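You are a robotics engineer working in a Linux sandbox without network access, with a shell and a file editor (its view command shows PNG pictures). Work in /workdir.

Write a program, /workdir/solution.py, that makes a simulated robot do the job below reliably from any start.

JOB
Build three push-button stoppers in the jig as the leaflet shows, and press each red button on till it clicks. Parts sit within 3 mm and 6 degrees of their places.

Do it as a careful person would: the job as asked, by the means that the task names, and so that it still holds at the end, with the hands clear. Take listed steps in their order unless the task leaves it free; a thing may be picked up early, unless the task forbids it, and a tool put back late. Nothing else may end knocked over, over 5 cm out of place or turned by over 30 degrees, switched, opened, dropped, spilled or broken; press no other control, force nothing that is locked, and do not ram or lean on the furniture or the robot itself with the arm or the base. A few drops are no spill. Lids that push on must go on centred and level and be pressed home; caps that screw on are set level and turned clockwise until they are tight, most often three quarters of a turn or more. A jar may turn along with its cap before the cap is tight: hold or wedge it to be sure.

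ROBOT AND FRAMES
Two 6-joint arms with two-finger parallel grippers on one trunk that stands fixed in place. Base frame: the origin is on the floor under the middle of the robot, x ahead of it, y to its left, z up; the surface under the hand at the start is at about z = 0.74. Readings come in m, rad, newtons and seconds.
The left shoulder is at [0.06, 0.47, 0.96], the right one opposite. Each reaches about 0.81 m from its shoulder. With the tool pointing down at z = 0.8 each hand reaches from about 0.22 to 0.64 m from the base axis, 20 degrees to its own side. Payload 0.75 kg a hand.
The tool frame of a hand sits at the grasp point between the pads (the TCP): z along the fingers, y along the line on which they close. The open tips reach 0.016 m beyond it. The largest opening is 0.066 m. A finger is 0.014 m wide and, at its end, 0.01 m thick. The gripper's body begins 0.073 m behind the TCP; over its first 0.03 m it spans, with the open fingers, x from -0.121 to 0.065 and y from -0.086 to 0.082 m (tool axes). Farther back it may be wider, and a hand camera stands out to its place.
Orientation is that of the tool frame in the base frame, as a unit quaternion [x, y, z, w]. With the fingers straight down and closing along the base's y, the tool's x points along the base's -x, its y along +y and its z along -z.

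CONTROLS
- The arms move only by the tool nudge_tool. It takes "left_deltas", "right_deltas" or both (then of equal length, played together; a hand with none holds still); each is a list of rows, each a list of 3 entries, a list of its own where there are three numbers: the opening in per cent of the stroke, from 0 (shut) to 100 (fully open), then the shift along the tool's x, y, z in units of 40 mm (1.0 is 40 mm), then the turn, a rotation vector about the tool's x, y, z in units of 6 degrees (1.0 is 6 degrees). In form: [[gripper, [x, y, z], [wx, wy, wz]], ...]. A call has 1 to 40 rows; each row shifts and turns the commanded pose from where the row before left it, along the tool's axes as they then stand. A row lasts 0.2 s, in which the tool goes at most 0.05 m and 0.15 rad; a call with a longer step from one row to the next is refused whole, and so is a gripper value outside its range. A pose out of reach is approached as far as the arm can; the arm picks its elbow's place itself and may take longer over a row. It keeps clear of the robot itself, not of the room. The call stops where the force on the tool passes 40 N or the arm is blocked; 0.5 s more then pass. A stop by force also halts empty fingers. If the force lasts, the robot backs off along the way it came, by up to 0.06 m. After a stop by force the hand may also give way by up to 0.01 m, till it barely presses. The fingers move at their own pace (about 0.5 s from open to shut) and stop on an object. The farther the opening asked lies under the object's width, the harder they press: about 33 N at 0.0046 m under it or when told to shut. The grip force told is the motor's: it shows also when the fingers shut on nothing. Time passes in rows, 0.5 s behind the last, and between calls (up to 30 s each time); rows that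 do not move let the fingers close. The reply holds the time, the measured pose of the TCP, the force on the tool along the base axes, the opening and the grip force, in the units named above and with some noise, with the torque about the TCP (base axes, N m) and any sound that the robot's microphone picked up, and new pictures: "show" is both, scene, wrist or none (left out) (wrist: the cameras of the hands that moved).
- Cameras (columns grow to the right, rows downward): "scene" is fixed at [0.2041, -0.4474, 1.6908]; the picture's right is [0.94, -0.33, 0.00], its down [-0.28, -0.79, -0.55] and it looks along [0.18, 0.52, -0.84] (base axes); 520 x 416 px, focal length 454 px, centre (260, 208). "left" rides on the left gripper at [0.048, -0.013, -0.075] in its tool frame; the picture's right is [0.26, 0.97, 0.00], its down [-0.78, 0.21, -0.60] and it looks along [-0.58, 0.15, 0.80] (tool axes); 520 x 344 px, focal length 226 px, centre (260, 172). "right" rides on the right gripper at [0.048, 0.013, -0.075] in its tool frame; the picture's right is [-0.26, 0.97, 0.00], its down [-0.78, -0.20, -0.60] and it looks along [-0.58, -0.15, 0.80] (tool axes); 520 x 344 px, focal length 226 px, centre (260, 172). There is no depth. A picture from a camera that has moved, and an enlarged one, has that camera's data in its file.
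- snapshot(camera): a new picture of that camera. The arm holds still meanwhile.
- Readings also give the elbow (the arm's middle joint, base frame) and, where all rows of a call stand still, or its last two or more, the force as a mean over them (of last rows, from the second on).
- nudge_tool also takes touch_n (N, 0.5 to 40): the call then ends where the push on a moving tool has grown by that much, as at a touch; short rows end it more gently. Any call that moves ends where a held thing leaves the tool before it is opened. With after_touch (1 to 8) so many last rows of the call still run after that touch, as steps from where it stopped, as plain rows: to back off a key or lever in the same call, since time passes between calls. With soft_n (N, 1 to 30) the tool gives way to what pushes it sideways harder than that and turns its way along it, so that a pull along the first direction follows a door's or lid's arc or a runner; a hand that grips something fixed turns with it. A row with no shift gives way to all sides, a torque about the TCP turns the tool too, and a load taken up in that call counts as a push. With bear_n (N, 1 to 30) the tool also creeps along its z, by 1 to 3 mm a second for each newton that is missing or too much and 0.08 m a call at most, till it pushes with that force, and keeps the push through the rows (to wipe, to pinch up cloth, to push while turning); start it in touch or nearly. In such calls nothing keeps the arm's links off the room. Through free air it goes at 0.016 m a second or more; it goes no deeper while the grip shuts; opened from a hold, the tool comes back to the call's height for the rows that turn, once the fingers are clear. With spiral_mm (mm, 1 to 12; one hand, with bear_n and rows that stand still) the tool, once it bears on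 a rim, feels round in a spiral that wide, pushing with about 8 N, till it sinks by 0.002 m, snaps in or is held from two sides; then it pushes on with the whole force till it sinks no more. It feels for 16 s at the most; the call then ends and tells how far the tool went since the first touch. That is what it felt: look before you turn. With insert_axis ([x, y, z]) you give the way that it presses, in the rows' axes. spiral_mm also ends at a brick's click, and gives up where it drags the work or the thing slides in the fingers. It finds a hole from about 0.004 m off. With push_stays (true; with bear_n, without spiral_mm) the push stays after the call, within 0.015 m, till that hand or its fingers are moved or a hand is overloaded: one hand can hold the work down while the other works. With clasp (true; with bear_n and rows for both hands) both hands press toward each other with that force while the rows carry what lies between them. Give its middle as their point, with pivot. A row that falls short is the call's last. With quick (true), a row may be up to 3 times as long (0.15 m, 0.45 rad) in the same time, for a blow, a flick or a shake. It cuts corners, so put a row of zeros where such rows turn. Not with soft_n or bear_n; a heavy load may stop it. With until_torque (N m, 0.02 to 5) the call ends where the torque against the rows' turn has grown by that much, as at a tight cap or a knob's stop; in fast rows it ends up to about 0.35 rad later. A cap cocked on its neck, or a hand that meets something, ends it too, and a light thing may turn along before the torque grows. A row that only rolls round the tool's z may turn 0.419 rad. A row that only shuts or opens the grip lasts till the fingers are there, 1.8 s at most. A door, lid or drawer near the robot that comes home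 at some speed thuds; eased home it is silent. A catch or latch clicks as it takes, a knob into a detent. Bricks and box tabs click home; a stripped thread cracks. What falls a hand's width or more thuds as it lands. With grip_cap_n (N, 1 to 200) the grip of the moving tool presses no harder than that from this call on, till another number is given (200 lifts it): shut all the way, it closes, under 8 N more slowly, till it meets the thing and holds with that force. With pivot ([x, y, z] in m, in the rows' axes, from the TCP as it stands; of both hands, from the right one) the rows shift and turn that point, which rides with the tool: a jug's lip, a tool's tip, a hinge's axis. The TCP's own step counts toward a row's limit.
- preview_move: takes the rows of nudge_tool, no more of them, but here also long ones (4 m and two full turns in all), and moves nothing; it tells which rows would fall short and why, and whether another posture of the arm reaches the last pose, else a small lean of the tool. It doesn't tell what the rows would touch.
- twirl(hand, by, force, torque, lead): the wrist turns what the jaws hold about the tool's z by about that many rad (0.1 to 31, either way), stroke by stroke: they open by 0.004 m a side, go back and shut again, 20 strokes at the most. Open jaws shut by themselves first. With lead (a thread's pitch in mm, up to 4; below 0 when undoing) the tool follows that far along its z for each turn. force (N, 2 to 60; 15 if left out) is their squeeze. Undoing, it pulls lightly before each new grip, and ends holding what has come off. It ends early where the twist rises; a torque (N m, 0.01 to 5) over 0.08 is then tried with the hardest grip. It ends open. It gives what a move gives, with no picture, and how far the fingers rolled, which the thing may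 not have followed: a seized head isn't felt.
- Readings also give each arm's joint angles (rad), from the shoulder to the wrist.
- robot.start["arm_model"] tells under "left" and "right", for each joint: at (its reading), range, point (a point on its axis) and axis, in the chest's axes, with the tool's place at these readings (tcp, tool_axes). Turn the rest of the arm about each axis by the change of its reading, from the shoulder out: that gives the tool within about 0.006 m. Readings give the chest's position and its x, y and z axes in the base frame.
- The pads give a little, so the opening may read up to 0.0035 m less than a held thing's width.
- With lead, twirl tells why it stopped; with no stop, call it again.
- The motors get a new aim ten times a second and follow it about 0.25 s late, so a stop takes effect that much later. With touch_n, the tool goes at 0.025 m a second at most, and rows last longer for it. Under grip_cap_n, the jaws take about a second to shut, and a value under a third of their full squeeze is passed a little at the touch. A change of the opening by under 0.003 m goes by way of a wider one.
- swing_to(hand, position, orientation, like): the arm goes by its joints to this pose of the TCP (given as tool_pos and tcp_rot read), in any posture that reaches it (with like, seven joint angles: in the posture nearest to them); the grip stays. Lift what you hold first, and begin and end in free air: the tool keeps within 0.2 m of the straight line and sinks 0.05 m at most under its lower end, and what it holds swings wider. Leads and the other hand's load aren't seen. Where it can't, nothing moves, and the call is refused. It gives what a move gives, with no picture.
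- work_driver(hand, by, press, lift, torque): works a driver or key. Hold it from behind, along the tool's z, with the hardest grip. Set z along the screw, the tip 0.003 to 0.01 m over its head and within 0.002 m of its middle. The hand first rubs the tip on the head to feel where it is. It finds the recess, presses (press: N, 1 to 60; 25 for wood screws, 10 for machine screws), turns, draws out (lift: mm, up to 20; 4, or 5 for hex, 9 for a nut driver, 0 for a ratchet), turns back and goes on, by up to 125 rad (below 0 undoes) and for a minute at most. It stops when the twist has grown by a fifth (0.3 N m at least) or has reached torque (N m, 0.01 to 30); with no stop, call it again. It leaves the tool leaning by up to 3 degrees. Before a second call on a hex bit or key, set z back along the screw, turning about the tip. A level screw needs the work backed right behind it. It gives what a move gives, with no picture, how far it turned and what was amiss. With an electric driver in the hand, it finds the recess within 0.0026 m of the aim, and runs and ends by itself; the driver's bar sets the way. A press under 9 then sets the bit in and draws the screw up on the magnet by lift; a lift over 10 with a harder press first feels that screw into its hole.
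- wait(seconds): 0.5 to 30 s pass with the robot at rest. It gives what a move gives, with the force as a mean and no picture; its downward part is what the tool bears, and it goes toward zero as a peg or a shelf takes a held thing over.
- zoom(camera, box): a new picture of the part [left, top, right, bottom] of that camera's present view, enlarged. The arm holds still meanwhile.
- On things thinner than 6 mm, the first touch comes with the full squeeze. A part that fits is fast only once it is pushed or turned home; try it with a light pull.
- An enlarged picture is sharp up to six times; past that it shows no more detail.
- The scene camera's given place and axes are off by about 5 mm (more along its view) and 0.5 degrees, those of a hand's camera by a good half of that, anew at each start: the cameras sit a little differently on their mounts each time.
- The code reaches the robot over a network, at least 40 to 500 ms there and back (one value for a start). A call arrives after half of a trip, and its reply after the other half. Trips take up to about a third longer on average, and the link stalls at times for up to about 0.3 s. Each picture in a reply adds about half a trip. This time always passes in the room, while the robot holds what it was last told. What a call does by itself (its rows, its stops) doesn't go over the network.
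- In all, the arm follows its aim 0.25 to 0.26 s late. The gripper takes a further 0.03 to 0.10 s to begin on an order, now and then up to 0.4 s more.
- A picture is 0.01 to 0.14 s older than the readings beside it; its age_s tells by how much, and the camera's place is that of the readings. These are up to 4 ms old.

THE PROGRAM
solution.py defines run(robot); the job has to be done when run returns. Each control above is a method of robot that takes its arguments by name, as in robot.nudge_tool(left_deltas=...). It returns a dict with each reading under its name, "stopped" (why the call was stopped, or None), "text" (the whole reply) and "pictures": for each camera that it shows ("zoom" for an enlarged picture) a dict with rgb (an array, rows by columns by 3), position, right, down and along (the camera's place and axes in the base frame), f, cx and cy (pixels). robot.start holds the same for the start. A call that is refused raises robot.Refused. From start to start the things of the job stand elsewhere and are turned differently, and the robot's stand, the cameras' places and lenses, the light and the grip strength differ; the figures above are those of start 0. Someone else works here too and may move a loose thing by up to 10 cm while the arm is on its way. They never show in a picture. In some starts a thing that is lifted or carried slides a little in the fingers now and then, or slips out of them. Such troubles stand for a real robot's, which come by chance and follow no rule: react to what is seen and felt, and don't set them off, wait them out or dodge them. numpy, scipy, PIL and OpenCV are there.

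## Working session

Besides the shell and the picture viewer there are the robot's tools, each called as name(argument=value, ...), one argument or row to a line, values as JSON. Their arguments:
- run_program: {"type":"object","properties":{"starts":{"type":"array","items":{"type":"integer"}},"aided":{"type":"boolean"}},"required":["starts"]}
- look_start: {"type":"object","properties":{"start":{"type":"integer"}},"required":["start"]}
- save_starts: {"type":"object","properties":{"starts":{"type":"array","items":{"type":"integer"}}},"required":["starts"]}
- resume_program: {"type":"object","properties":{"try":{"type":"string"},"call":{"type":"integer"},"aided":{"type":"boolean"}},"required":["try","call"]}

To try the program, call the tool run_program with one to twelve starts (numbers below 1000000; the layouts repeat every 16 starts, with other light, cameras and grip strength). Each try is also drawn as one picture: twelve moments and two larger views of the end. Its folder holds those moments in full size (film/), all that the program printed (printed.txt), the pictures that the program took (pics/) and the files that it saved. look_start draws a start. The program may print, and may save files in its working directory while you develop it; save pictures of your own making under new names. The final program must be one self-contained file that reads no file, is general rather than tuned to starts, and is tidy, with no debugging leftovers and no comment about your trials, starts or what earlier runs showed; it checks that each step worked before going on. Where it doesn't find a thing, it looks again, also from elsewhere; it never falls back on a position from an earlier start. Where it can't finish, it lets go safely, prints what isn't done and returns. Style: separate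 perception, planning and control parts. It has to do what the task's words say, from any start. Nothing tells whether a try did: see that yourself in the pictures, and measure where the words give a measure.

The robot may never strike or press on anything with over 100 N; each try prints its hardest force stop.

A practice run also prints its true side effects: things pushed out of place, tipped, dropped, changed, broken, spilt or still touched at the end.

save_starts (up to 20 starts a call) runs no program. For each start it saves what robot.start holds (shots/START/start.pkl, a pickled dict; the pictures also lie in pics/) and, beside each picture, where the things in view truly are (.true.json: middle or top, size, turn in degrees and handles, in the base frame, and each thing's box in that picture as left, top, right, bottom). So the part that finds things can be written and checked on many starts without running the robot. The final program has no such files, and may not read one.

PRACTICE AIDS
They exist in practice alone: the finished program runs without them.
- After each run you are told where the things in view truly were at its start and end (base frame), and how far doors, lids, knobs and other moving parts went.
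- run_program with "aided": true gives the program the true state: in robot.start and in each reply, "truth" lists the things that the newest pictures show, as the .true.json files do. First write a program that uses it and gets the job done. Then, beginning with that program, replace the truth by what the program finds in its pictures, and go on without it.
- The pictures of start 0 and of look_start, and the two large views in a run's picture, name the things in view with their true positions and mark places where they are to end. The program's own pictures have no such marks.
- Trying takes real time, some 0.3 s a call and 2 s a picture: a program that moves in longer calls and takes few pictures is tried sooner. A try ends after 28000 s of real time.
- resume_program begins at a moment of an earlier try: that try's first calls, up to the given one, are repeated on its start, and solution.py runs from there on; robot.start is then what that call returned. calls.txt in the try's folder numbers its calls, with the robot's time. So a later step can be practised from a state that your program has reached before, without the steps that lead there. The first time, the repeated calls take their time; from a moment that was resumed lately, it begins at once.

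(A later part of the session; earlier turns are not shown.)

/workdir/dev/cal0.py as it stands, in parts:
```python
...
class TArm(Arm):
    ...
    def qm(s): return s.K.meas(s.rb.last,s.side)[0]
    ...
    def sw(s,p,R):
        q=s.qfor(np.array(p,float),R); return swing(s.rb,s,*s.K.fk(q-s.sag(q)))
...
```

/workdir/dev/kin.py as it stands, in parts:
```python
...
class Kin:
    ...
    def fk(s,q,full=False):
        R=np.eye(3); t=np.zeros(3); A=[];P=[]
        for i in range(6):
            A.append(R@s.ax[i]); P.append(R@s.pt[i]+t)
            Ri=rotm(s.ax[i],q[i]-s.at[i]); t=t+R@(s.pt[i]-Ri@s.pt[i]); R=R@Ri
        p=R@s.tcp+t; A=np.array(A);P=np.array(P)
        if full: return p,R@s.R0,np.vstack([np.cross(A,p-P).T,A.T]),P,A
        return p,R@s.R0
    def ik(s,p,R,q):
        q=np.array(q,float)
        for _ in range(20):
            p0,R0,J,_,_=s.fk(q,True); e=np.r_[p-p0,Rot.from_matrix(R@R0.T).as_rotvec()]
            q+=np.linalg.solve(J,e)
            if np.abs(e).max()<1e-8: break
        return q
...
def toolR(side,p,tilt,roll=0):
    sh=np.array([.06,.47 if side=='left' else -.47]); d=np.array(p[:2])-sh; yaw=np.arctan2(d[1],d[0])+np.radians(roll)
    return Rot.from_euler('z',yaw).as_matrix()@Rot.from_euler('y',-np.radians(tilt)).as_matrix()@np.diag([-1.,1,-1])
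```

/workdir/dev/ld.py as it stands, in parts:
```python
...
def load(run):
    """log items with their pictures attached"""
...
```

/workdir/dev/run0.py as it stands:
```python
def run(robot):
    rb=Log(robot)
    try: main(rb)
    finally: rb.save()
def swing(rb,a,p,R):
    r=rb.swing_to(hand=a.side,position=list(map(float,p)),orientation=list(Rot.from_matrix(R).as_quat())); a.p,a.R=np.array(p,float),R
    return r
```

View /workdir/tmp/a.png

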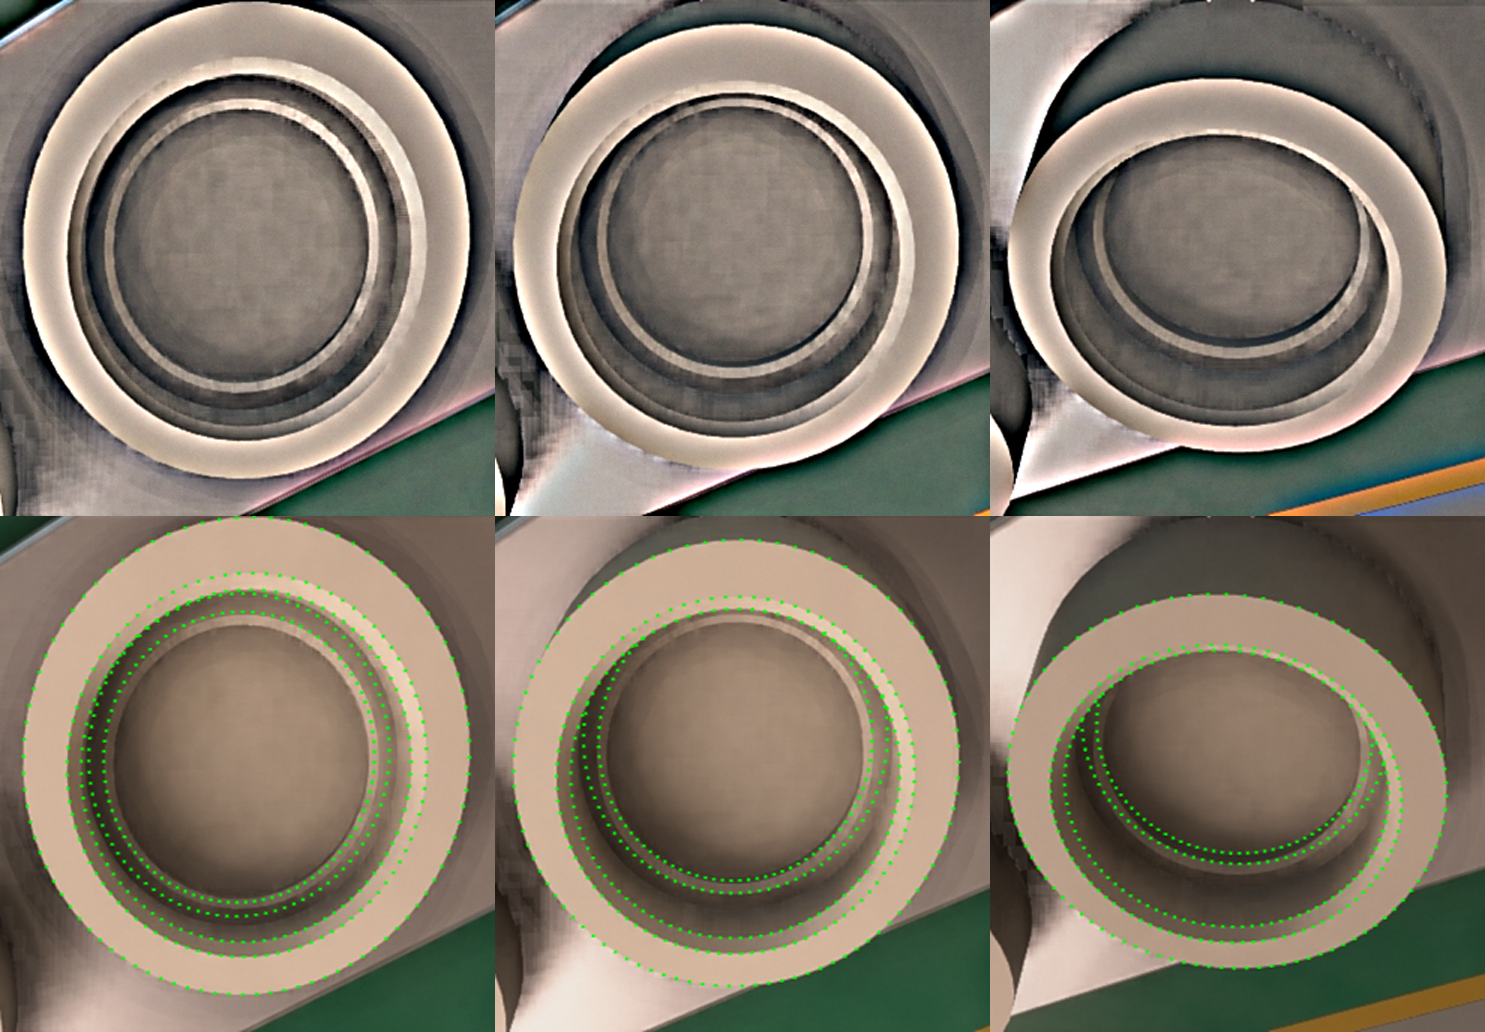

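```bash
cd /workdir
cat dev/base0.py dev/kin.py dev/run0.py dev/cal0.py > solution.py; cat >> solution.py <<'EOF'
def main(rb):
    a=TArm(rb,'right'); K=a.K; rng=np.random.default_rng(1)
    p=np.array([.42,-.05,.86]); R=toolR('right',p,15); a.sw(p,R); q=K.ik(a.p,a.R,a.qm()); rec=[]
    def go(q,n,hold=0,tag=''):
        a.go(*K.fk(q),n=n,hold=hold); rec.append((tag,q.copy(),a.qm()))
    for k in range(5):
        q=q+rng.normal(size=6)*.02; go(q,1,tag='big')
        for i in range(5): rb.wait(seconds=.5); rec.append(('wait',q.copy(),a.qm()))
    for j in range(6):
        for st,n in ((.002,1),(.002,4),(.005,4)):
            for sg in (1,-1):
                d=np.zeros(6); d[j]=sg
                q=q+d*(.03 if j==1 else .018); go(q,3,1,'pre')
                for i in range(10): q=q+d*st; go(q,n,1,(j,st,n,sg))
    pickle.dump(rec,open('rec.pkl','wb'))
EOF
```

```text
(no output)
```

run_program(
  starts=[0],
  aided=true,
)

```text
start 0: the program ran to its end; ended at 611 s after 427 calls; force stops 0; side effects: none; picture: runs/008_start0/film.png
truly, at the start (base frame, m): stopper valve middle [0.337, 0.426, 0.765], turned 36.0 degrees; valve seal middle [0.517, 0.176, 0.746], turned -111.0 degrees; stopper body middle [0.41, 0.278, 0.76], turned 9.0 degrees; button spring middle [0.396, -0.154, 0.751], turned -143.0 degrees; stopper valve middle [0.608, 0.211, 0.765], turned -72.0 degrees; valve seal middle [0.664, 0.324, 0.746], turned 94.0 degrees; stopper body middle [0.345, -0.078, 0.76], turned -3.0 degrees; button spring middle [0.558, -0.066, 0.751], turned 16.0 degrees; stopper valve middle [0.603, 0.054, 0.765], turned 33.0 degrees; valve seal middle [0.494, 0.297, 0.746], turned -173.0 degrees; stopper body middle [0.623, -0.222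, 0.76], turned 177.0 degrees; button spring middle [0.394, -0.239, 0.751], turned -16.0 degrees; push button middle [0.351, -0.161, 0.746], turned -99.0 degrees; push button middle [0.461, -0.225, 0.746], turned 172.0 degrees; push button middle [0.474, -0.301, 0.746], turned -73.0 degrees
truly, at the end (base frame, m): stopper valve middle [0.337, 0.426, 0.765], turned 36.0 degrees; valve seal middle [0.517, 0.176, 0.746], turned -111.0 degrees; stopper body middle [0.41, 0.278, 0.76], turned 9.0 degrees; button spring middle [0.396, -0.154, 0.751], turned -143.0 degrees; stopper valve middle [0.608, 0.211, 0.765], turned -72.0 degrees; valve seal middle [0.664, 0.324, 0.746], turned 94.0 degrees; stopper body middle [0.345, -0.078, 0.76], turned -3.0 degrees; button spring middle [0.558, -0.066, 0.751], turned 16.0 degrees; stopper valve middle [0.603, 0.054, 0.765], turned 33.0 degrees; valve seal middle [0.494, 0.297, 0.746], turned -173.0 degrees; stopper body middle [0.623, -0.222, 0.76], turned 177.0 degrees; button spring middle [0.394, -0.239, 0.751], turned -16.0 degrees; push button middle [0.351, -0.161, 0.746], turned -99.0 degrees; push button middle [0.461, -0.225, 0.746], turned 172.0 degrees; push button middle [0.474, -0.301, 0.746], turned -73.0 degrees; leaflet middle [0.834, 0.094, 0.873], turned -93.0 degrees
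```

```bash
cd /workdir; python3 - <<'EOF'
import pickle, numpy as np
np.set_printoptions(precision=1, suppress=True, linewidth=200)
rec=pickle.load(open('runs/008_start0/rec.pkl','rb'))
for t,q,m in rec[:18]: print(t,(m-q)*1e3)
G={}
for t,q,m in rec:
    if isinstance(t,tuple): G.setdefault(t,[]).append((m-q)*1e3)
for t,v in G.items():
    v=np.array(v); print(t,v[:,t[0]],'others sd',np.diff(v,axis=0).std(0))
EOF
```

```text
big [-4.2  5.3  6.   0.2 -1.8 -4.4]
wait [-3.6  7.5  5.9 -1.6  0.4 -2.8]
wait [-3.5  7.7  6.7 -1.6 -0.3 -2.8]
wait [-3.4  7.8  7.1 -1.6 -0.1 -2.7]
wait [-3.   8.5  7.2 -1.9 -0.3 -2.6]
wait [-2.9  9.   7.4 -1.9 -0.4 -2.6]
big [ 7.8  8.7  0.3 -6.2  3.   0.4]
wait [ 7.5  9.1  1.9 -6.3  2.4  0.3]
wait [ 7.   9.4  2.1 -5.9  2.6  0.2]
wait [ 7.3  9.8  2.7 -5.6  2.9  0.3]
wait [ 7.   9.6  3.7 -5.3  2.2  0.7]
wait [ 6.9 10.   3.9 -5.7  2.5  2.3]
big [ 5.4 13.5 13.3 -4.  -1.9  4. ]
wait [ 4.6 13.6 13.5 -2.3 -3.3  2.4]
wait [ 4.6 13.6 13.5 -2.3 -3.3  2.4]
wait [ 4.4 13.5 13.5 -2.4 -3.3  2.3]
wait [ 4.4 13.5 13.5 -2.4 -3.3  2.3]
wait [ 4.3 13.7 13.4 -2.6 -3.6  2.3]
(0, 0.002, 1, 1) [-6.9 -7.  -5.3 -5.8 -7.4 -6.9 -5.3 -7.1 -7.2 -7.8] others sd [1.2 0.4 0.6 0.4 2.7 0.2]
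(0, 0.002, 1, -1) [3.2 4.1 2.6 4.5 4.9 5.8 2.8 2.5 4.3 3.2] others sd [1.5 0.3 0.6 0.4 0.8 1.2]
(0, 0.002, 4, 1) [-3.8 -3.6 -2.5 -4.3 -3.5 -2.  -4.3 -5.3 -5.7 -4.1] others sd [1.3 0.2 0.6 1.9 3.6 0.7]
(0, 0.002, 4, -1) [6.2 7.  4.2 5.4 5.  4.  6.  5.3 6.4 6.3] others sd [1.4 0.3 0.4 1.3 2.8 0.3]
(0, 0.005, 4, 1) [-3.9 -4.9 -6.  -5.6 -7.2 -6.2 -3.9 -5.4 -6.1 -1.3] others sd [2.  0.3 0.4 3.  3.1 0.9]
(0, 0.005, 4, -1) [5.3 4.1 3.8 7.5 4.7 3.2 5.8 4.6 4.1 5.2] others sd [2.  0.3 0.3 3.7 2.4 1.8]
(1, 0.002, 1, 1) [10.8  9.3  9.   9.2  8.1  6.5  9.4  7.8  5.7  5.7] others sd [0.2 1.4 0.6 1.3 2.5 0.1]
(1, 0.002, 1, -1) [36.6 38.4 36.4 35.1 36.6 38.1 36.5 38.2 39.4 40.2] others sd [0.2 1.5 0.6 2.5 3.4 0.6]
(1, 0.002, 4, 1) [11.6  9.9 13.3 11.7 12.2 14.6 13.8 14.3 13.8 12. ] others sd [0.3 1.7 0.7 1.7 4.4 1. ]
(1, 0.002, 4, -1) [39.  40.2 40.1 40.4 40.9 35.2 36.8 37.9 39.1 36.4] others sd [0.3 2.2 0.6 0.2 5.3 0.1]
(1, 0.005, 4, 1) [7.4 8.9 3.7 6.3 4.2 2.7 3.4 5.8 3.8 2. ] others sd [0.3 2.4 1.3 2.6 5.2 0.2]
(1, 0.005, 4, -1) [29.8 32.9 31.  32.6 34.3 36.5 35.6 35.1 37.6 36.4] others sd [0.3 1.8 0.6 2.3 6.9 1.4]
(2, 0.002, 1, 1) [ 6.8  6.4  8.   6.1  4.2  6.4  6.5 15.3 14.  11.4] others sd [0.3 0.8 3.3 1.3 5.1 0.6]
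(2, 0.002, 1, -1) [20.  14.3 15.4 17.5 19.  20.7 16.3 15.8 16.7 13.2] others sd [0.2 0.4 2.8 1.9 3.8 0.8]
(2, 0.002, 4, 1) [ 5.   3.3  5.   5.5 13.  11.3  9.2  8.4  7.4  8.2] others sd [0.3 0.2 2.8 1.  4.  0.8]
(2, 0.002, 4, -1) [14.5 13.4 11.1 12.9 14.8 13.9 14.1 11.3 12.8 13.4] others sd [0.2 0.2 1.6 0.9 3.2 1. ]
(2, 0.005, 4, 1) [ 2.1  2.4  2.7  6.9  8.8  4.9  7.6  9.  11.1 16. ] others sd [0.3 0.5 2.4 0.2 4.  0.1]
(2, 0.005, 4, -1) [21.8 16.7 17.1 20.2 18.7 15.9 18.4 16.8 15.1 15.1] others sd [0.3 0.6 2.4 0.5 3.2 0.1]
(3, 0.002, 1, 1) [-1.5 -3.6 -5.6 -1.8 -3.9 -5.9 -7.9 -4.6 -6.5 -8.5] others sd [0.1 0.2 0.5 2.3 0.9 0.1]
(3, 0.002, 1, -1) [-0.3  2.1  4.1  6.1  5.4  3.5  2.3  4.3  2.4  4.4] others sd [0.1 0.1 0.2 1.8 0.5 1.1]
(3, 0.002, 4, 1) [ -4.6  -6.9  -4.1  -6.2  -7.8  -9.7 -11.7 -12.2   0.2  -1.8] others sd [0.2 0.2 0.3 4.5 0.7 2.1]
(3, 0.002, 4, -1) [-2.6 -0.9  1.1  3.1 -2.2 -0.2 -2.7 -0.7  1.2  3.2] others sd [0.1 0.5 0.6 2.5 2.6 1.2]
(3, 0.005, 4, 1) [-2.7 -5.8 -4.1  3.   0.1  0.3 -4.7  2.2  4.2  2.9] others sd [0.3 0.2 0.8 4.  5.3 1.4]
(3, 0.005, 4, -1) [5.2 2.8 4.1 0.8 2.  2.2 3.1 3.2 1.3 1.3] others sd [0.3 0.3 0.6 1.6 3.4 0.3]
(4, 0.002, 1, 1) [ 1.7 -0.3 -2.5 -0.5  1.3 -0.8 -3.2 -4.9  1.8 -0.2] others sd [0.2 0.2 0.5 0.5 2.9 0.1]
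(4, 0.002, 1, -1) [ 4.3  6.2  0.9 -2.5 -0.5  1.5  7.   0.2  2.2  3.9] others sd [0.1 0.1 0.2 0.1 3.9 0.1]
(4, 0.002, 4, 1) [ 2.1 -1.8  5.1  3.1  1.1 -0.9  7.   3.8  1.1 -1.7] others sd [0.2 0.3 0.6 0.2 4.3 0.1]
(4, 0.002, 4, -1) [ 4.4  7.2  9.8 -2.3 -0.6  3.9  5.5  8.9 -0.1  1.9] others sd [0.1 0.4 0.8 0.1 5.6 0.5]
(4, 0.005, 4, 1) [ 4.3 -1.1  3.3 -2.   1.8  4.8  0.4  8.   2.6  6.8] others sd [0.2 0.4 0.9 0.2 5.  0.1]
(4, 0.005, 4, -1) [15.6  4.9  8.5 13.4  0.2  9.  14.   8.9  8.4  5. ] others sd [0.2 0.5 0.6 2.9 7.1 0.3]
(5, 0.002, 1, 1) [ -3.2  -5.2  -4.   -6.   -8.  -10.  -12.  -14.  -12.2 -14.3] others sd [0.1 0.1 0.2 1.2 2.1 1.5]
(5, 0.002, 1, -1) [3.8 5.8 7.8 9.8 9.9 5.1 4.8 6.2 7.9 9.9] others sd [0.2 0.2 0.6 1.1 3.3 2.1]
(5, 0.002, 4, 1) [-7.1 -0.1 -2.2 -4.2 -0.8 -2.8 -4.8 -3.1 -5.1 -7.1] others sd [0.2 0.2 0.5 1.3 2.8 3.1]
(5, 0.002, 4, -1) [6.8 8.8 0.8 2.7 4.7 2.9 4.8 5.8 5.8 7.8] others sd [0.2 0.2 0.6 2.4 1.8 3.1]
(5, 0.005, 4, 1) [-13.3 -15.   -8.4 -13.4 -12.   -3.4  -8.7 -13.2 -17.1  -9. ] others sd [0.2 0.2 0.5 0.5 2.6 5.5]
(5, 0.005, 4, -1) [-4.   2.9 -1.   0.9  5.8 10.7  4.7  9.7  2.5  5.9] others sd [0.3 0.3 0.5 3.5 2.9 5. ]
```

```bash
cd /workdir && ls && wc -l dev/*.py && cat dev/base0.py dev/kin.py dev/run0.py dev/cal0.py
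```

```text
dev
mont.py
pics
runs
shots
solution.py
start0
tmp
   39 dev/base0.py
   24 dev/cal0.py
   37 dev/kin.py
   13 dev/ld.py
   66 dev/meas.py
   70 dev/off.py
    7 dev/run0.py
  256 total
import numpy as np, pickle, cv2
from scipy.spatial.transform import Rotation as Rot
np.set_printoptions(precision=4, suppress=True, linewidth=200)
DOWN=np.array([[-1.,0,0],[0,1,0],[0,0,-1]])
class Log:
    def __init__(s, robot):
        s.r=robot; s.start=robot.start; s.Refused=robot.Refused; s.items=[('start',{},s.strip(robot.start))]; s.last=robot.start
    def strip(s,r):
        d={k:v for k,v in r.items() if k!='pictures'}
        d['pictures']={c:{k:v for k,v in p.items() if k!='rgb'} for c,p in (r.get('pictures') or {}).items()}
        return d
    def __getattr__(s,n):
        def f(**kw):
            r=getattr(s.r,n)(**kw); s.items.append((n,kw,s.strip(r)))
            if 'left_tool_pos' in r: s.last=r
            return r
        return f
    def save(s): pickle.dump(s.items,open('log.pkl','wb'))
class Arm:
    def __init__(s,rb,side):
        s.rb=rb; s.side=side; s.p,s.R=s.read(); s.g=100
    def read(s):
        r=s.rb.last
        return np.array(r[s.side+'_tool_pos']),Rot.from_quat(r[s.side+'_tcp_rot']).as_matrix()
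    def get(s,k): return np.array(s.rb.last[s.side+'_'+k])
    def rows(s,p,R,step=0.04,n=None):
        rv=Rot.from_matrix(s.R.T@R).as_rotvec()
        n=n or max(1,int(np.ceil(max(np.linalg.norm(p-s.p)/step,np.linalg.norm(rv)/0.12))))
        d=(p-s.p)/n; out=[]; Rk=s.R
        for k in range(n):
            out.append([s.g,list(Rk.T@d/0.04),list(rv/n/np.radians(6))]); Rk=Rk@Rot.from_rotvec(rv/n).as_matrix()
        s.p=np.array(p,float); s.R=R
        return out
    def go(s,p,R=None,step=0.04,hold=0,n=None,**kw):
        rows=s.rows(np.array(p,float),s.R if R is None else R,step,n)+[[s.g,[0,0,0],[0,0,0]]]*hold
        return s.rb.nudge_tool(**{s.side+'_deltas':rows},**kw)
    def rep(s,tag=''):
        p,R=s.read()
        print(tag,'t',s.rb.last['clock'],'cmd',s.p,'err mm',((p-s.p)*1e3).round(1),'rot',np.degrees(Rot.from_matrix(R@s.R.T).as_rotvec()).round(2),'F',s.get('force'),'w',s.get('grip_width'),s.get('gripper_force'),s.rb.last['stopped'] or '')
import numpy as np
from scipy.spatial.transform import Rotation as Rot
J6=[0,1,3,4,5,6]
def rotm(a,t):
    K=np.array([[0,-a[2],a[1]],[a[2],0,-a[0]],[-a[1],a[0],0]])
    return np.eye(3)+np.sin(t)*K+(1-np.cos(t))*K@K
class Kin:
    def __init__(s,start,side):
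        m=start['arm_model'][side]
        s.at=np.array(m['at'])[J6]; s.pt=np.array(m['point'])[J6]+[0,0,.96]; s.ax=np.array(m['axis'])[J6]
        s.ax/=np.linalg.norm(s.ax,axis=1)[:,None]
        s.tcp=np.array(m['tcp'])+[0,0,.96]; s.R0=Rot.from_matrix(np.array(m['tool_axes']).T).as_matrix()
    def fk(s,q,full=False):
        R=np.eye(3); t=np.zeros(3); A=[];P=[]
        for i in range(6):
            A.append(R@s.ax[i]); P.append(R@s.pt[i]+t)
            Ri=rotm(s.ax[i],q[i]-s.at[i]); t=t+R@(s.pt[i]-Ri@s.pt[i]); R=R@Ri
        p=R@s.tcp+t; A=np.array(A);P=np.array(P)
        if full: return p,R@s.R0,np.vstack([np.cross(A,p-P).T,A.T]),P,A
        return p,R@s.R0
    def ik(s,p,R,q):
        q=np.array(q,float)
        for _ in range(20):
            p0,R0,J,_,_=s.fk(q,True); e=np.r_[p-p0,Rot.from_matrix(R@R0.T).as_rotvec()]
            q+=np.linalg.solve(J,e)
            if np.abs(e).max()<1e-8: break
        return q
    def meas(s,r,side):
        q0=np.array(r[side+'_joint angles'])[J6]; p=np.array(r[side+'_tool_pos']); R=Rot.from_quat(r[side+'_tcp_rot']).as_matrix()
        p0,R0,J,P,A=s.fk(q0,True)
        Je=np.zeros((3,6)); Je[:,:2]=np.cross(A[:2],P[2]-P[:2]).T
        M=np.vstack([np.eye(6)/3e-4,J[:3]/5e-5,J[3:]/6e-4])
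        b=np.r_[np.zeros(6),(p-p0)/5e-5,Rot.from_matrix(R@R0.T).as_rotvec()/6e-4]
        return q0+np.linalg.lstsq(M,b,rcond=None)[0], (p-p0), np.array(r[side+'_elbow'])-P[2]
def toolR(side,p,tilt,roll=0):
    sh=np.array([.06,.47 if side=='left' else -.47]); d=np.array(p[:2])-sh; yaw=np.arctan2(d[1],d[0])+np.radians(roll)
    return Rot.from_euler('z',yaw).as_matrix()@Rot.from_euler('y',-np.radians(tilt)).as_matrix()@np.diag([-1.,1,-1])
def run(robot):
    rb=Log(robot)
    try: main(rb)
    finally: rb.save()
def swing(rb,a,p,R):
    r=rb.swing_to(hand=a.side,position=list(map(float,p)),orientation=list(Rot.from_matrix(R).as_quat())); a.p,a.R=np.array(p,float),R
    return r
CAL0={'left':np.array([5.6,2.9,-.7,-6,20.2,7.9,-1,-1.7,-2.1,-.1,-5.1,.2,5.3,1.1,1.6])*1e-3,'right':np.array([-6.9,3.9,-.5,30,18.3,56.6,-.6,-.1,.3,-1.2,2.6,0,4.5,-2,4])*1e-3}
class TArm(Arm):
    def __init__(s,rb,side):
        super().__init__(rb,side); s.K=Kin(rb.start,side); s.x=CAL0[side]; s.q=s.K.at.copy()
        p,R=s.read(); c=rb.start['pictures'][side]
        s.mp=R.T@(np.array(c['position'])-p); s.mR=R.T@np.array([c['right'],c['down'],c['along']]).T
    def qm(s): return s.K.meas(s.rb.last,s.side)[0]
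    def true(s):
        p,R=s.K.fk(s.qm()+s.x[:6]); return p+s.x[12:],R
    def camera(s):
        p,R=s.true(); return R@Rot.from_rotvec(s.x[9:12]).as_matrix()@s.mR,p+R@(s.mp+s.x[6:9])
    def qfor(s,p,R):
        sh=s.K.pt[1]; w=p-R[:,2]*.2-sh; yaw=np.arctan2(w[1],w[0])*s.K.ax[0][2]
        q=s.K.ik(p-s.x[12:],R,[yaw,.5,1.4,0,.9,0])-s.x[:6]; return q
    def sag(s,q):
        p,R,J,P,A=s.K.fk(q,True); r=np.linalg.norm((P[4]-P[1])[:2])
        return np.array([0,.043*r,.007,0,.002,0])
    def to(s,p,R,**kw):
        q=s.qfor(np.array(p,float),R); return s.go(*s.K.fk(q-s.sag(q)),**kw)
    def sw(s,p,R):
        q=s.qfor(np.array(p,float),R); return swing(s.rb,s,*s.K.fk(q-s.sag(q)))
    def zoom(s,X,r):
        R,C=s.camera(); c=(np.array(X)-C)@R; u=c[:2]/c[2]*225.9+[260,172]; h=max(29,r/c[2]*225.9); w=h*520/344
        return s.rb.zoom(camera=s.side,box=[int(max(0,u[0]-w)),int(max(0,u[1]-h)),int(min(520,u[0]+w)),int(min(344,u[1]+h))])
```

```bash
cd /workdir && cat dev/ld.py dev/off.py dev/meas.py; ls runs tmp; cat mont.py
```

```text
import pickle, glob, json, cv2, numpy as np, os
def load(run):
    """log items with their pictures attached"""
    L=pickle.load(open(run+'/log.pkl','rb')); files=sorted(glob.glob(run+'/pics/*.png')); k=0; out=[]
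    fs={}
    for f in files:
        j=json.load(open(f[:-4]+'.json')); fs.setdefault((tuple(np.round(j['position'],4)),round(j['f'],1),round(j['cx'],1),round(j['cy'],1)),[]).append(f)
    for n,kw,r in L:
        for c,p in r.get('pictures',{}).items():
            key=(tuple(np.round(p['position'],4)),round(p['f'],1),round(p['cx'],1),round(p['cy'],1))
            if fs.get(key): p['file']=fs[key].pop(0)
    return L
def rgb(p): return cv2.imread(p['file'])[...,::-1].copy()
"""offline ground-truth camera poses from tapes + nests"""
import numpy as np, cv2, pickle, sys
from scipy.spatial.transform import Rotation as Rot
from scipy.optimize import least_squares
from scipy.ndimage import map_coordinates as mc
sys.path.insert(0,'/workdir/dev')
from ld import *
G0=dict(a0=-.099,a1=.109,b0=.1513,b1=.4003,c0=.0812,c1=.189,d=.1486,w=.0085,Ro=.0342,Ri=.0265,H=.0305,pitch=.085)
def rect(x0,x1,y0,y1,z,step=.006):
    P=[];T=[]
    for a,b in (((x0,y0),(x1,y0)),((x1,y0),(x1,y1)),((x1,y1),(x0,y1)),((x0,y1),(x0,y0))):
        a=np.array(a);b=np.array(b); n=24; t=(np.arange(n)+.5)/n*.94+.03
        P.append(np.c_[a+t[:,None]*(b-a),np.full(n,z)]); T.append(np.tile(np.r_[(b-a)/np.linalg.norm(b-a),0],(n,1)))
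    return np.vstack(P),np.vstack(T)
def circ(c,r,n=48):
    a=np.arange(n)*2*np.pi/n
    return np.array(c)+r*np.c_[np.cos(a),np.sin(a),0*a],np.c_[-np.sin(a),np.cos(a),0*a]
def model(g):
    P=[];T=[];K=[]
    for x0,x1,y0,y1 in ((g['a0'],g['a1'],g['b0'],g['b1']),(g['a0'],g['a1'],-g['b1'],-g['b0']),(g['c0'],g['c1'],-g['d'],g['d'])):
        w=g['w']
        for k,(p,t) in enumerate((rect(x0,x1,y0,y1,0.0003),rect(x0+w,x1-w,y0+w,y1-w,0.0003))):
            P.append(p);T.append(t);K+= [k]*len(p)
    for j in (-1,0,1):
        for k,r in ((2,g['Ro']),(3,g['Ri'])):
            p,t=circ([0,j*g['pitch'],g['H']],r); P.append(p);T.append(t);K+=[k]*len(p)
    return np.vstack(P),np.vstack(T),np.array(K)
def proj(p,R,C,X):
    q=(X-C)@R; z=np.maximum(q[...,2:],1e-3)
    return q[...,:2]/z*p['f']+[p['cx']-.5,p['cy']-.5]
def cam(p): return Rot.from_matrix(np.array([p['right'],p['down'],p['along']]).T).as_matrix(),np.array(p['position'])
def chans(im):
    f=im.astype(np.float32); Y=np.minimum(f[...,0],f[...,1])-f[...,2]; L=f.mean(2)
    return Y,L
def edges(p,Y,L,R,C,X,T,K,rng):
    u=proj(p,R,C,X); t=proj(p,R,C,X+T*1e-3)-u; t/=np.linalg.norm(t,axis=1)[:,None]+1e-12; n=np.c_[t[:,1],-t[:,0]]
    inw=np.cross([0,0,1],T); sg=np.sign(((proj(p,R,C,X+inw*1e-3)-u)*n).sum(1)); n*=sg[:,None]  # n points inward
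    s=np.arange(-rng-1,rng+1.01,.5); H,W=Y.shape
    g=u[:,None,None]+n[:,None,None]*s[None,:,None,None]+t[:,None,None]*np.array([-1,0,1.])[None,None,:,None]
    pr=lambda I: mc(I,[g[...,1],g[...,0]],order=1,mode='nearest').mean(2)
    Lp=pr(L); prof=np.where((K<2)[:,None],pr(Y),Lp)*np.where(K%2==0,1,-1)[:,None]
    d=prof[:,2:]-prof[:,:-2]; d=np.where((K==3)[:,None],np.abs(d),d); ss=s[1:-1]; k=np.clip(d[:,1:-1].argmax(1)+1,1,len(ss)-2); i=np.arange(len(k))
    a,b,c=d[i,k-1],d[i,k],d[i,k+1]; off=ss[k]+.5*np.clip(.5*(a-c)/np.minimum(a-2*b+c,-1e-6),-1,1)
    ok=(b>np.where(K<2,10,7))&(b>=a)&(b>=c)&(Lp.min(1)>60)&(u[:,0]>3)&(u[:,0]<W-4)&(u[:,1]>3)&(u[:,1]<H-4)&(((X-C)@R)[:,2]>.03)
    return u+n*off[:,None],n,ok
def solve(p,im,org,g,init=None):
    R,C=cam(p); X,T,K=model(g); X=X+org; Y,L=chans(im)
    if init is None:
        M=cv2.GaussianBlur(np.clip((Y-35)/40,0,1)*(im[...,0]>im[...,1]),(0,0),2.5); best=-1
        Xm=(X[K==0]+X[K==1])[::2]/2; R0=R
        for a in np.arange(-7,7.1,1):
          for b in np.arange(-7,7.1,1):
            Rs=Rot.from_rotvec(np.radians([[a,b,c] for c in np.arange(-7,7.1,1)])).as_matrix()@R0
            q=(Xm-C)@Rs; u=(q[...,:2]/np.maximum(q[...,2:],1e-3)*p['f']+[p['cx'],p['cy']]).astype(np.float32)
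            sc=cv2.remap(M,u[...,0],u[...,1],cv2.INTER_LINEAR).sum(1)
            if sc.max()>best: best=sc.max(); R=Rs[sc.argmax()]
    else: R,C=init
    for rng in (10,8,6,4,3,2,2):
        e,n,ok=edges(p,Y,L,R,C,X,T,K,rng)
        if rng>4: ok&=K<2
        if ok.sum()<20: return None
        f=lambda x:((proj(p,Rot.from_rotvec(x[:3]).as_matrix()@R,C+x[3:],X[ok])-e[ok])*n[ok]).sum(1)
        o=least_squares(lambda x:np.r_[f(x),x[3:]*30],np.zeros(6),loss='cauchy',f_scale=rng/6); x=o.x
        R=Rot.from_rotvec(x[:3]).as_matrix()@R; C=C+x[3:]
    return dict(R=R,C=C,e=e,n=n,ok=ok,med=np.median(np.abs(o.fun)),K=K)
def draw(p,im,R,C,X,col=(255,0,255),s=1):
    o=cv2.resize(im,None,fx=s,fy=s,interpolation=cv2.INTER_CUBIC) if s!=1 else im.copy()
    for u in (proj(p,R,C,X)+.5)*s-.5:
        if abs(u).max()<5000: cv2.circle(o,(int(u[0]*16),int(u[1]*16)),8,col,-1,cv2.LINE_AA,4)
    return o
import sys; sys.path.insert(0,'dev'); sys.path.insert(0,'.')
from off import *
from kin import *
from mont import mont
np.set_printoptions(precision=2, suppress=True, linewidth=200)
CAL0={'left':np.array([5.6,2.9,-.7,-6,20.2,7.9,-1,-1.7,-2.1,-.1,-5.1,.2,5.3,1.1,1.6])*1e-3,'right':np.array([-6.9,3.9,-.5,30,18.3,56.6,-.6,-.1,.3,-1.2,2.6,0,4.5,-2,4])*1e-3}
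def zooms(run):
    L=load(run); st=L[0][2]; out={}; last=st
    for n,kw,r in L:
        if 'left_tool_pos' in r: last=r
        if n=='zoom':
            side=kw['camera']; K=Kin(st,side); x=CAL0[side]; p=r['pictures']['zoom']; q=K.meas(last,side)[0]
            p0,R0=K.fk(q); Rc,C=cam(p); mp=R0.T@(C-p0); mR=R0.T@Rc
            p1,R1=K.fk(q+x[:6]); out[int(p['file'][-12:-9])]=(p,rgb(p),R1@Rot.from_rotvec(x[9:12]).as_matrix()@mR,p1+x[12:]+R1@(mp+x[6:9]))
    return out
def hidden(X,C,solid,e=2e-4):
    d=C-X; h=np.zeros(len(X),bool)
    for ri,ro,z0,z1 in solid:
        t0=np.maximum((z0+e-X[:,2])/d[:,2],0); t1=(z1-e-X[:,2])/d[:,2]
        tm=np.clip(-(X[:,:2]*d[:,:2]).sum(1)/(d[:,:2]**2).sum(1),t0,np.maximum(t0,t1))
        rr=lambda t:np.linalg.norm(X[:,:2]+t[:,None]*d[:,:2],axis=1)
        h|=(t1>t0)&(rr(tm)<ro-e)&(np.maximum(rr(t0),rr(t1))>ri+e)
    return h
def fit(views,org,g,shape,fixed=(),rngs=(14,10,7,5,4,3,3,2.5,2.5),thr=3):
    keys=[k for k in g if k not in fixed]; g=dict(g); offs=np.zeros((len(views),3)); org=np.array(org,float)
    def pts(g):
        rims,solid=shape(**{k:v*1e-3 for k,v in g.items()}); P=[circ([0,0,z],r,90) for r,z in rims]
        return np.vstack([a for a,b in P]),np.vstack([b for a,b in P]),solid
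    for it,rng in enumerate((0,)+rngs):
        X,T,solid=pts(g); D=[]
        for vi,(p,im,R,C) in enumerate(views):
            f=cv2.GaussianBlur(np.sqrt(im.astype(np.float32))*16,(0,0),1.0 if rng else 2)
            o=org+offs[vi]; vis=~hidden(X,C-o,solid)
            u=proj(p,R,C,X+o); t=proj(p,R,C,X+o+T*1e-4)-u; t/=np.linalg.norm(t,axis=1)[:,None]; n=np.c_[t[:,1],-t[:,0]]
            if rng==0:
                gx=cv2.Sobel(f,-1,1,0)/8; gy=cv2.Sobel(f,-1,0,1)/8; best=-1
                for dz in np.arange(-.002,.0021,.001):
                  for dx in np.arange(-.003,.0031,.0003):
                    O=np.array([[dx,dy,dz] for dy in np.arange(-.003,.0031,.0003)])
                    uu=proj(p,R,C,X[vis][None]+org+O[:,None]).astype(np.float32); rm=lambda I:cv2.remap(I,uu[...,0],uu[...,1],1)
                    sc=np.minimum(np.linalg.norm(rm(gx)*n[vis,:1]+rm(gy)*n[vis,1:],axis=2),6).sum(1)
                    if sc.max()>best: best=sc.max(); offs[vi]=O[sc.argmax()]
                continue
            s=np.arange(-rng-1,rng+1.01,.5); G=(u[:,None]+n[:,None]*s[None,:,None]).astype(np.float32)
            pr=cv2.remap(f,G[...,0],G[...,1],1,borderMode=cv2.BORDER_REPLICATE); d=np.linalg.norm(pr[:,2:]-pr[:,:-2],axis=2); ss=s[1:-1]
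            pk=(d[:,1:-1]>=d[:,2:])&(d[:,1:-1]>=d[:,:-2])&(d[:,1:-1]>thr)
            k=np.where(pk,np.minimum(d[:,1:-1],12)/(1+(ss[1:-1]/(rng/3))**2),-1).argmax(1)+1; i=np.arange(len(k))
            a,b,c=d[i,k-1],d[i,k],d[i,k+1]; off=ss[k]+.25*(a-c)/np.minimum(a-2*b+c,-1e-6)
            D.append((u+n*off[:,None],n,vis&pk.any(1)))
        if rng==0: continue
        def res(x):
            X=pts({**g,**dict(zip(keys,x))})[0]; O=x[len(keys):].reshape(-1,3)*1e-3
            r=[((proj(p,R,C,X+org+o)-e)*n).sum(1)[ok] for (p,im,R,C),o,(e,n,ok) in zip(views,O,D)]
            return np.concatenate(r+[(O-np.r_[O.mean(0)[:2],0]).ravel()*1e3*.9,(x[:len(keys)]-[g[k] for k in keys])*.5])
        o=least_squares(res,np.r_[[g[k] for k in keys],offs.ravel()*1e3],loss='cauchy',f_scale=1); g.update(zip(keys,o.x)); offs=o.x[len(keys):].reshape(-1,3)*1e-3
    print({k:round(float(v),2) for k,v in g.items()},(offs*1e3).tolist().__repr__()[:0],(offs*1e3).ravel(),np.median(abs(o.fun)).round(2))
    X,T,solid=pts(g)
    return [draw(p,im,R,C,(X+org+o)[~hidden(X,C-org-o,solid)],(0,255,0))[...,::-1].copy() for (p,im,R,C),o in zip(views,offs)]
if __name__=='__main__':
    Z6=zooms('runs/006_start0'); Z=zooms('runs/007_start0'); I=[]
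    I+=fit([Z6[k] for k in (6,9,13)],[.494,.297,.74],dict(R=22,t=3,r=8.3,H=11.5,h=4.4),lambda R,t,r,H,h:([(R,0),(R,t),(r,t),(r,H),(h,H)],[(0,R,0,t),(h,r,t,H)]))
    I+=fit([Z[k] for k in (6,9,13)],[.608,.211,.74],dict(R=20.5,t=3,r=4,H=51,h=2.7,c=1.3),lambda R,t,r,H,h,c:([(R,0.0007),(R-.0005,t),(r,t),(r,H-c),(h,H)],[(0,R,0,t-.0005),(0,r,t,H-c)]),rngs=(5,4,3,3,2,2))
    I+=fit([Z[k] for k in (18,21,25)],[.44,.125,.74],dict(Ro=34,Ri=26.5,H=30.5,Rb=24.3,Hc=28,Hs=12,Rp=22,Hp=8),lambda Ro,Ri,H,Rb,Hc,Hs,Rp,Hp:([(Ro,H),(Ri,H),(Rb,Hc),(Rb,Hs),(Rp,Hs),(Rp,Hp),(Ro,Hp)],[(Ri,Ro,Hc,H),(Rb,Ro,Hs,Hc),(Rp,Ro,0,Hs)]),fixed=('H',),rngs=(6,5,4,3,3,2,2))
    I+=fit([Z[k] for k in (31,34,38)],[.623,-.222,.74],dict(R=29,Rt=27.5,H=40,Ri=20,c=1.5,Hf=28,Rl=23.5,h=4.7,Hb=14),lambda R,Rt,H,Ri,c,Hf,Rl,h,Hb:([(R,H-c),(Rt,H),(Ri,H),(R,Hf),(Rl,0),(h,Hb)],[(Ri,R,Hf,H-c),(Ri,Rt,H-c,H),(Ri,Rl,0,Hf),(h,Rl,0,Hb)]),rngs=(10,8,6,5,4,3,3,2,2),thr=1.5)
    I+=fit([Z[k] for k in (43,46,50)],[.461,-.225,.74],dict(R=16.5,Rt=15,H=12,c=1.5),lambda R,Rt,H,c:([(R,H-c),(Rt,H),(R,0)],[(0,R,0,H-c),(0,Rt,0,H)]),rngs=(10,8,6,5,4,3,3,2,2))
    mont(I,'tmp/a.png',3,.9)
runs:
002_start0
003_start0
004_start0
005_start0
005_start5
006_start0
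007_start0
008_start0

tmp:
a.png
an1.py
an2.pkl
an2.py
an3.py
an4.py
b.png
c.png
camerr.py
m2.py
tab.py
top.py
w.py
import sys, cv2, numpy as np
def mont(files, out, cols=3, scale=1.0, label=True):
    ims=[cv2.imread(f) if isinstance(f,str) else f for f in files]
    ims=[cv2.resize(i,None,fx=scale,fy=scale,interpolation=cv2.INTER_AREA if scale<1 else cv2.INTER_CUBIC) for i in ims]
    h=max(i.shape[0] for i in ims); w=max(i.shape[1] for i in ims)
    rows=(len(ims)+cols-1)//cols
    M=np.zeros((rows*h,cols*w,3),np.uint8)
    for k,i in enumerate(ims):
        if label and isinstance(files[k],str):
            t=files[k].split('/')[-1][:-4] if 'shots' not in files[k] else files[k].split('/')[1]
            cv2.putText(i,t,(3,14),cv2.FONT_HERSHEY_SIMPLEX,0.5,(0,255,255),1)
        M[k//cols*h:k//cols*h+i.shape[0],k%cols*w:k%cols*w+i.shape[1]]=i
    cv2.imwrite(out,M)
if __name__=='__main__':
    mont(sys.argv[4:], sys.argv[1], int(sys.argv[2]), float(sys.argv[3]))
```

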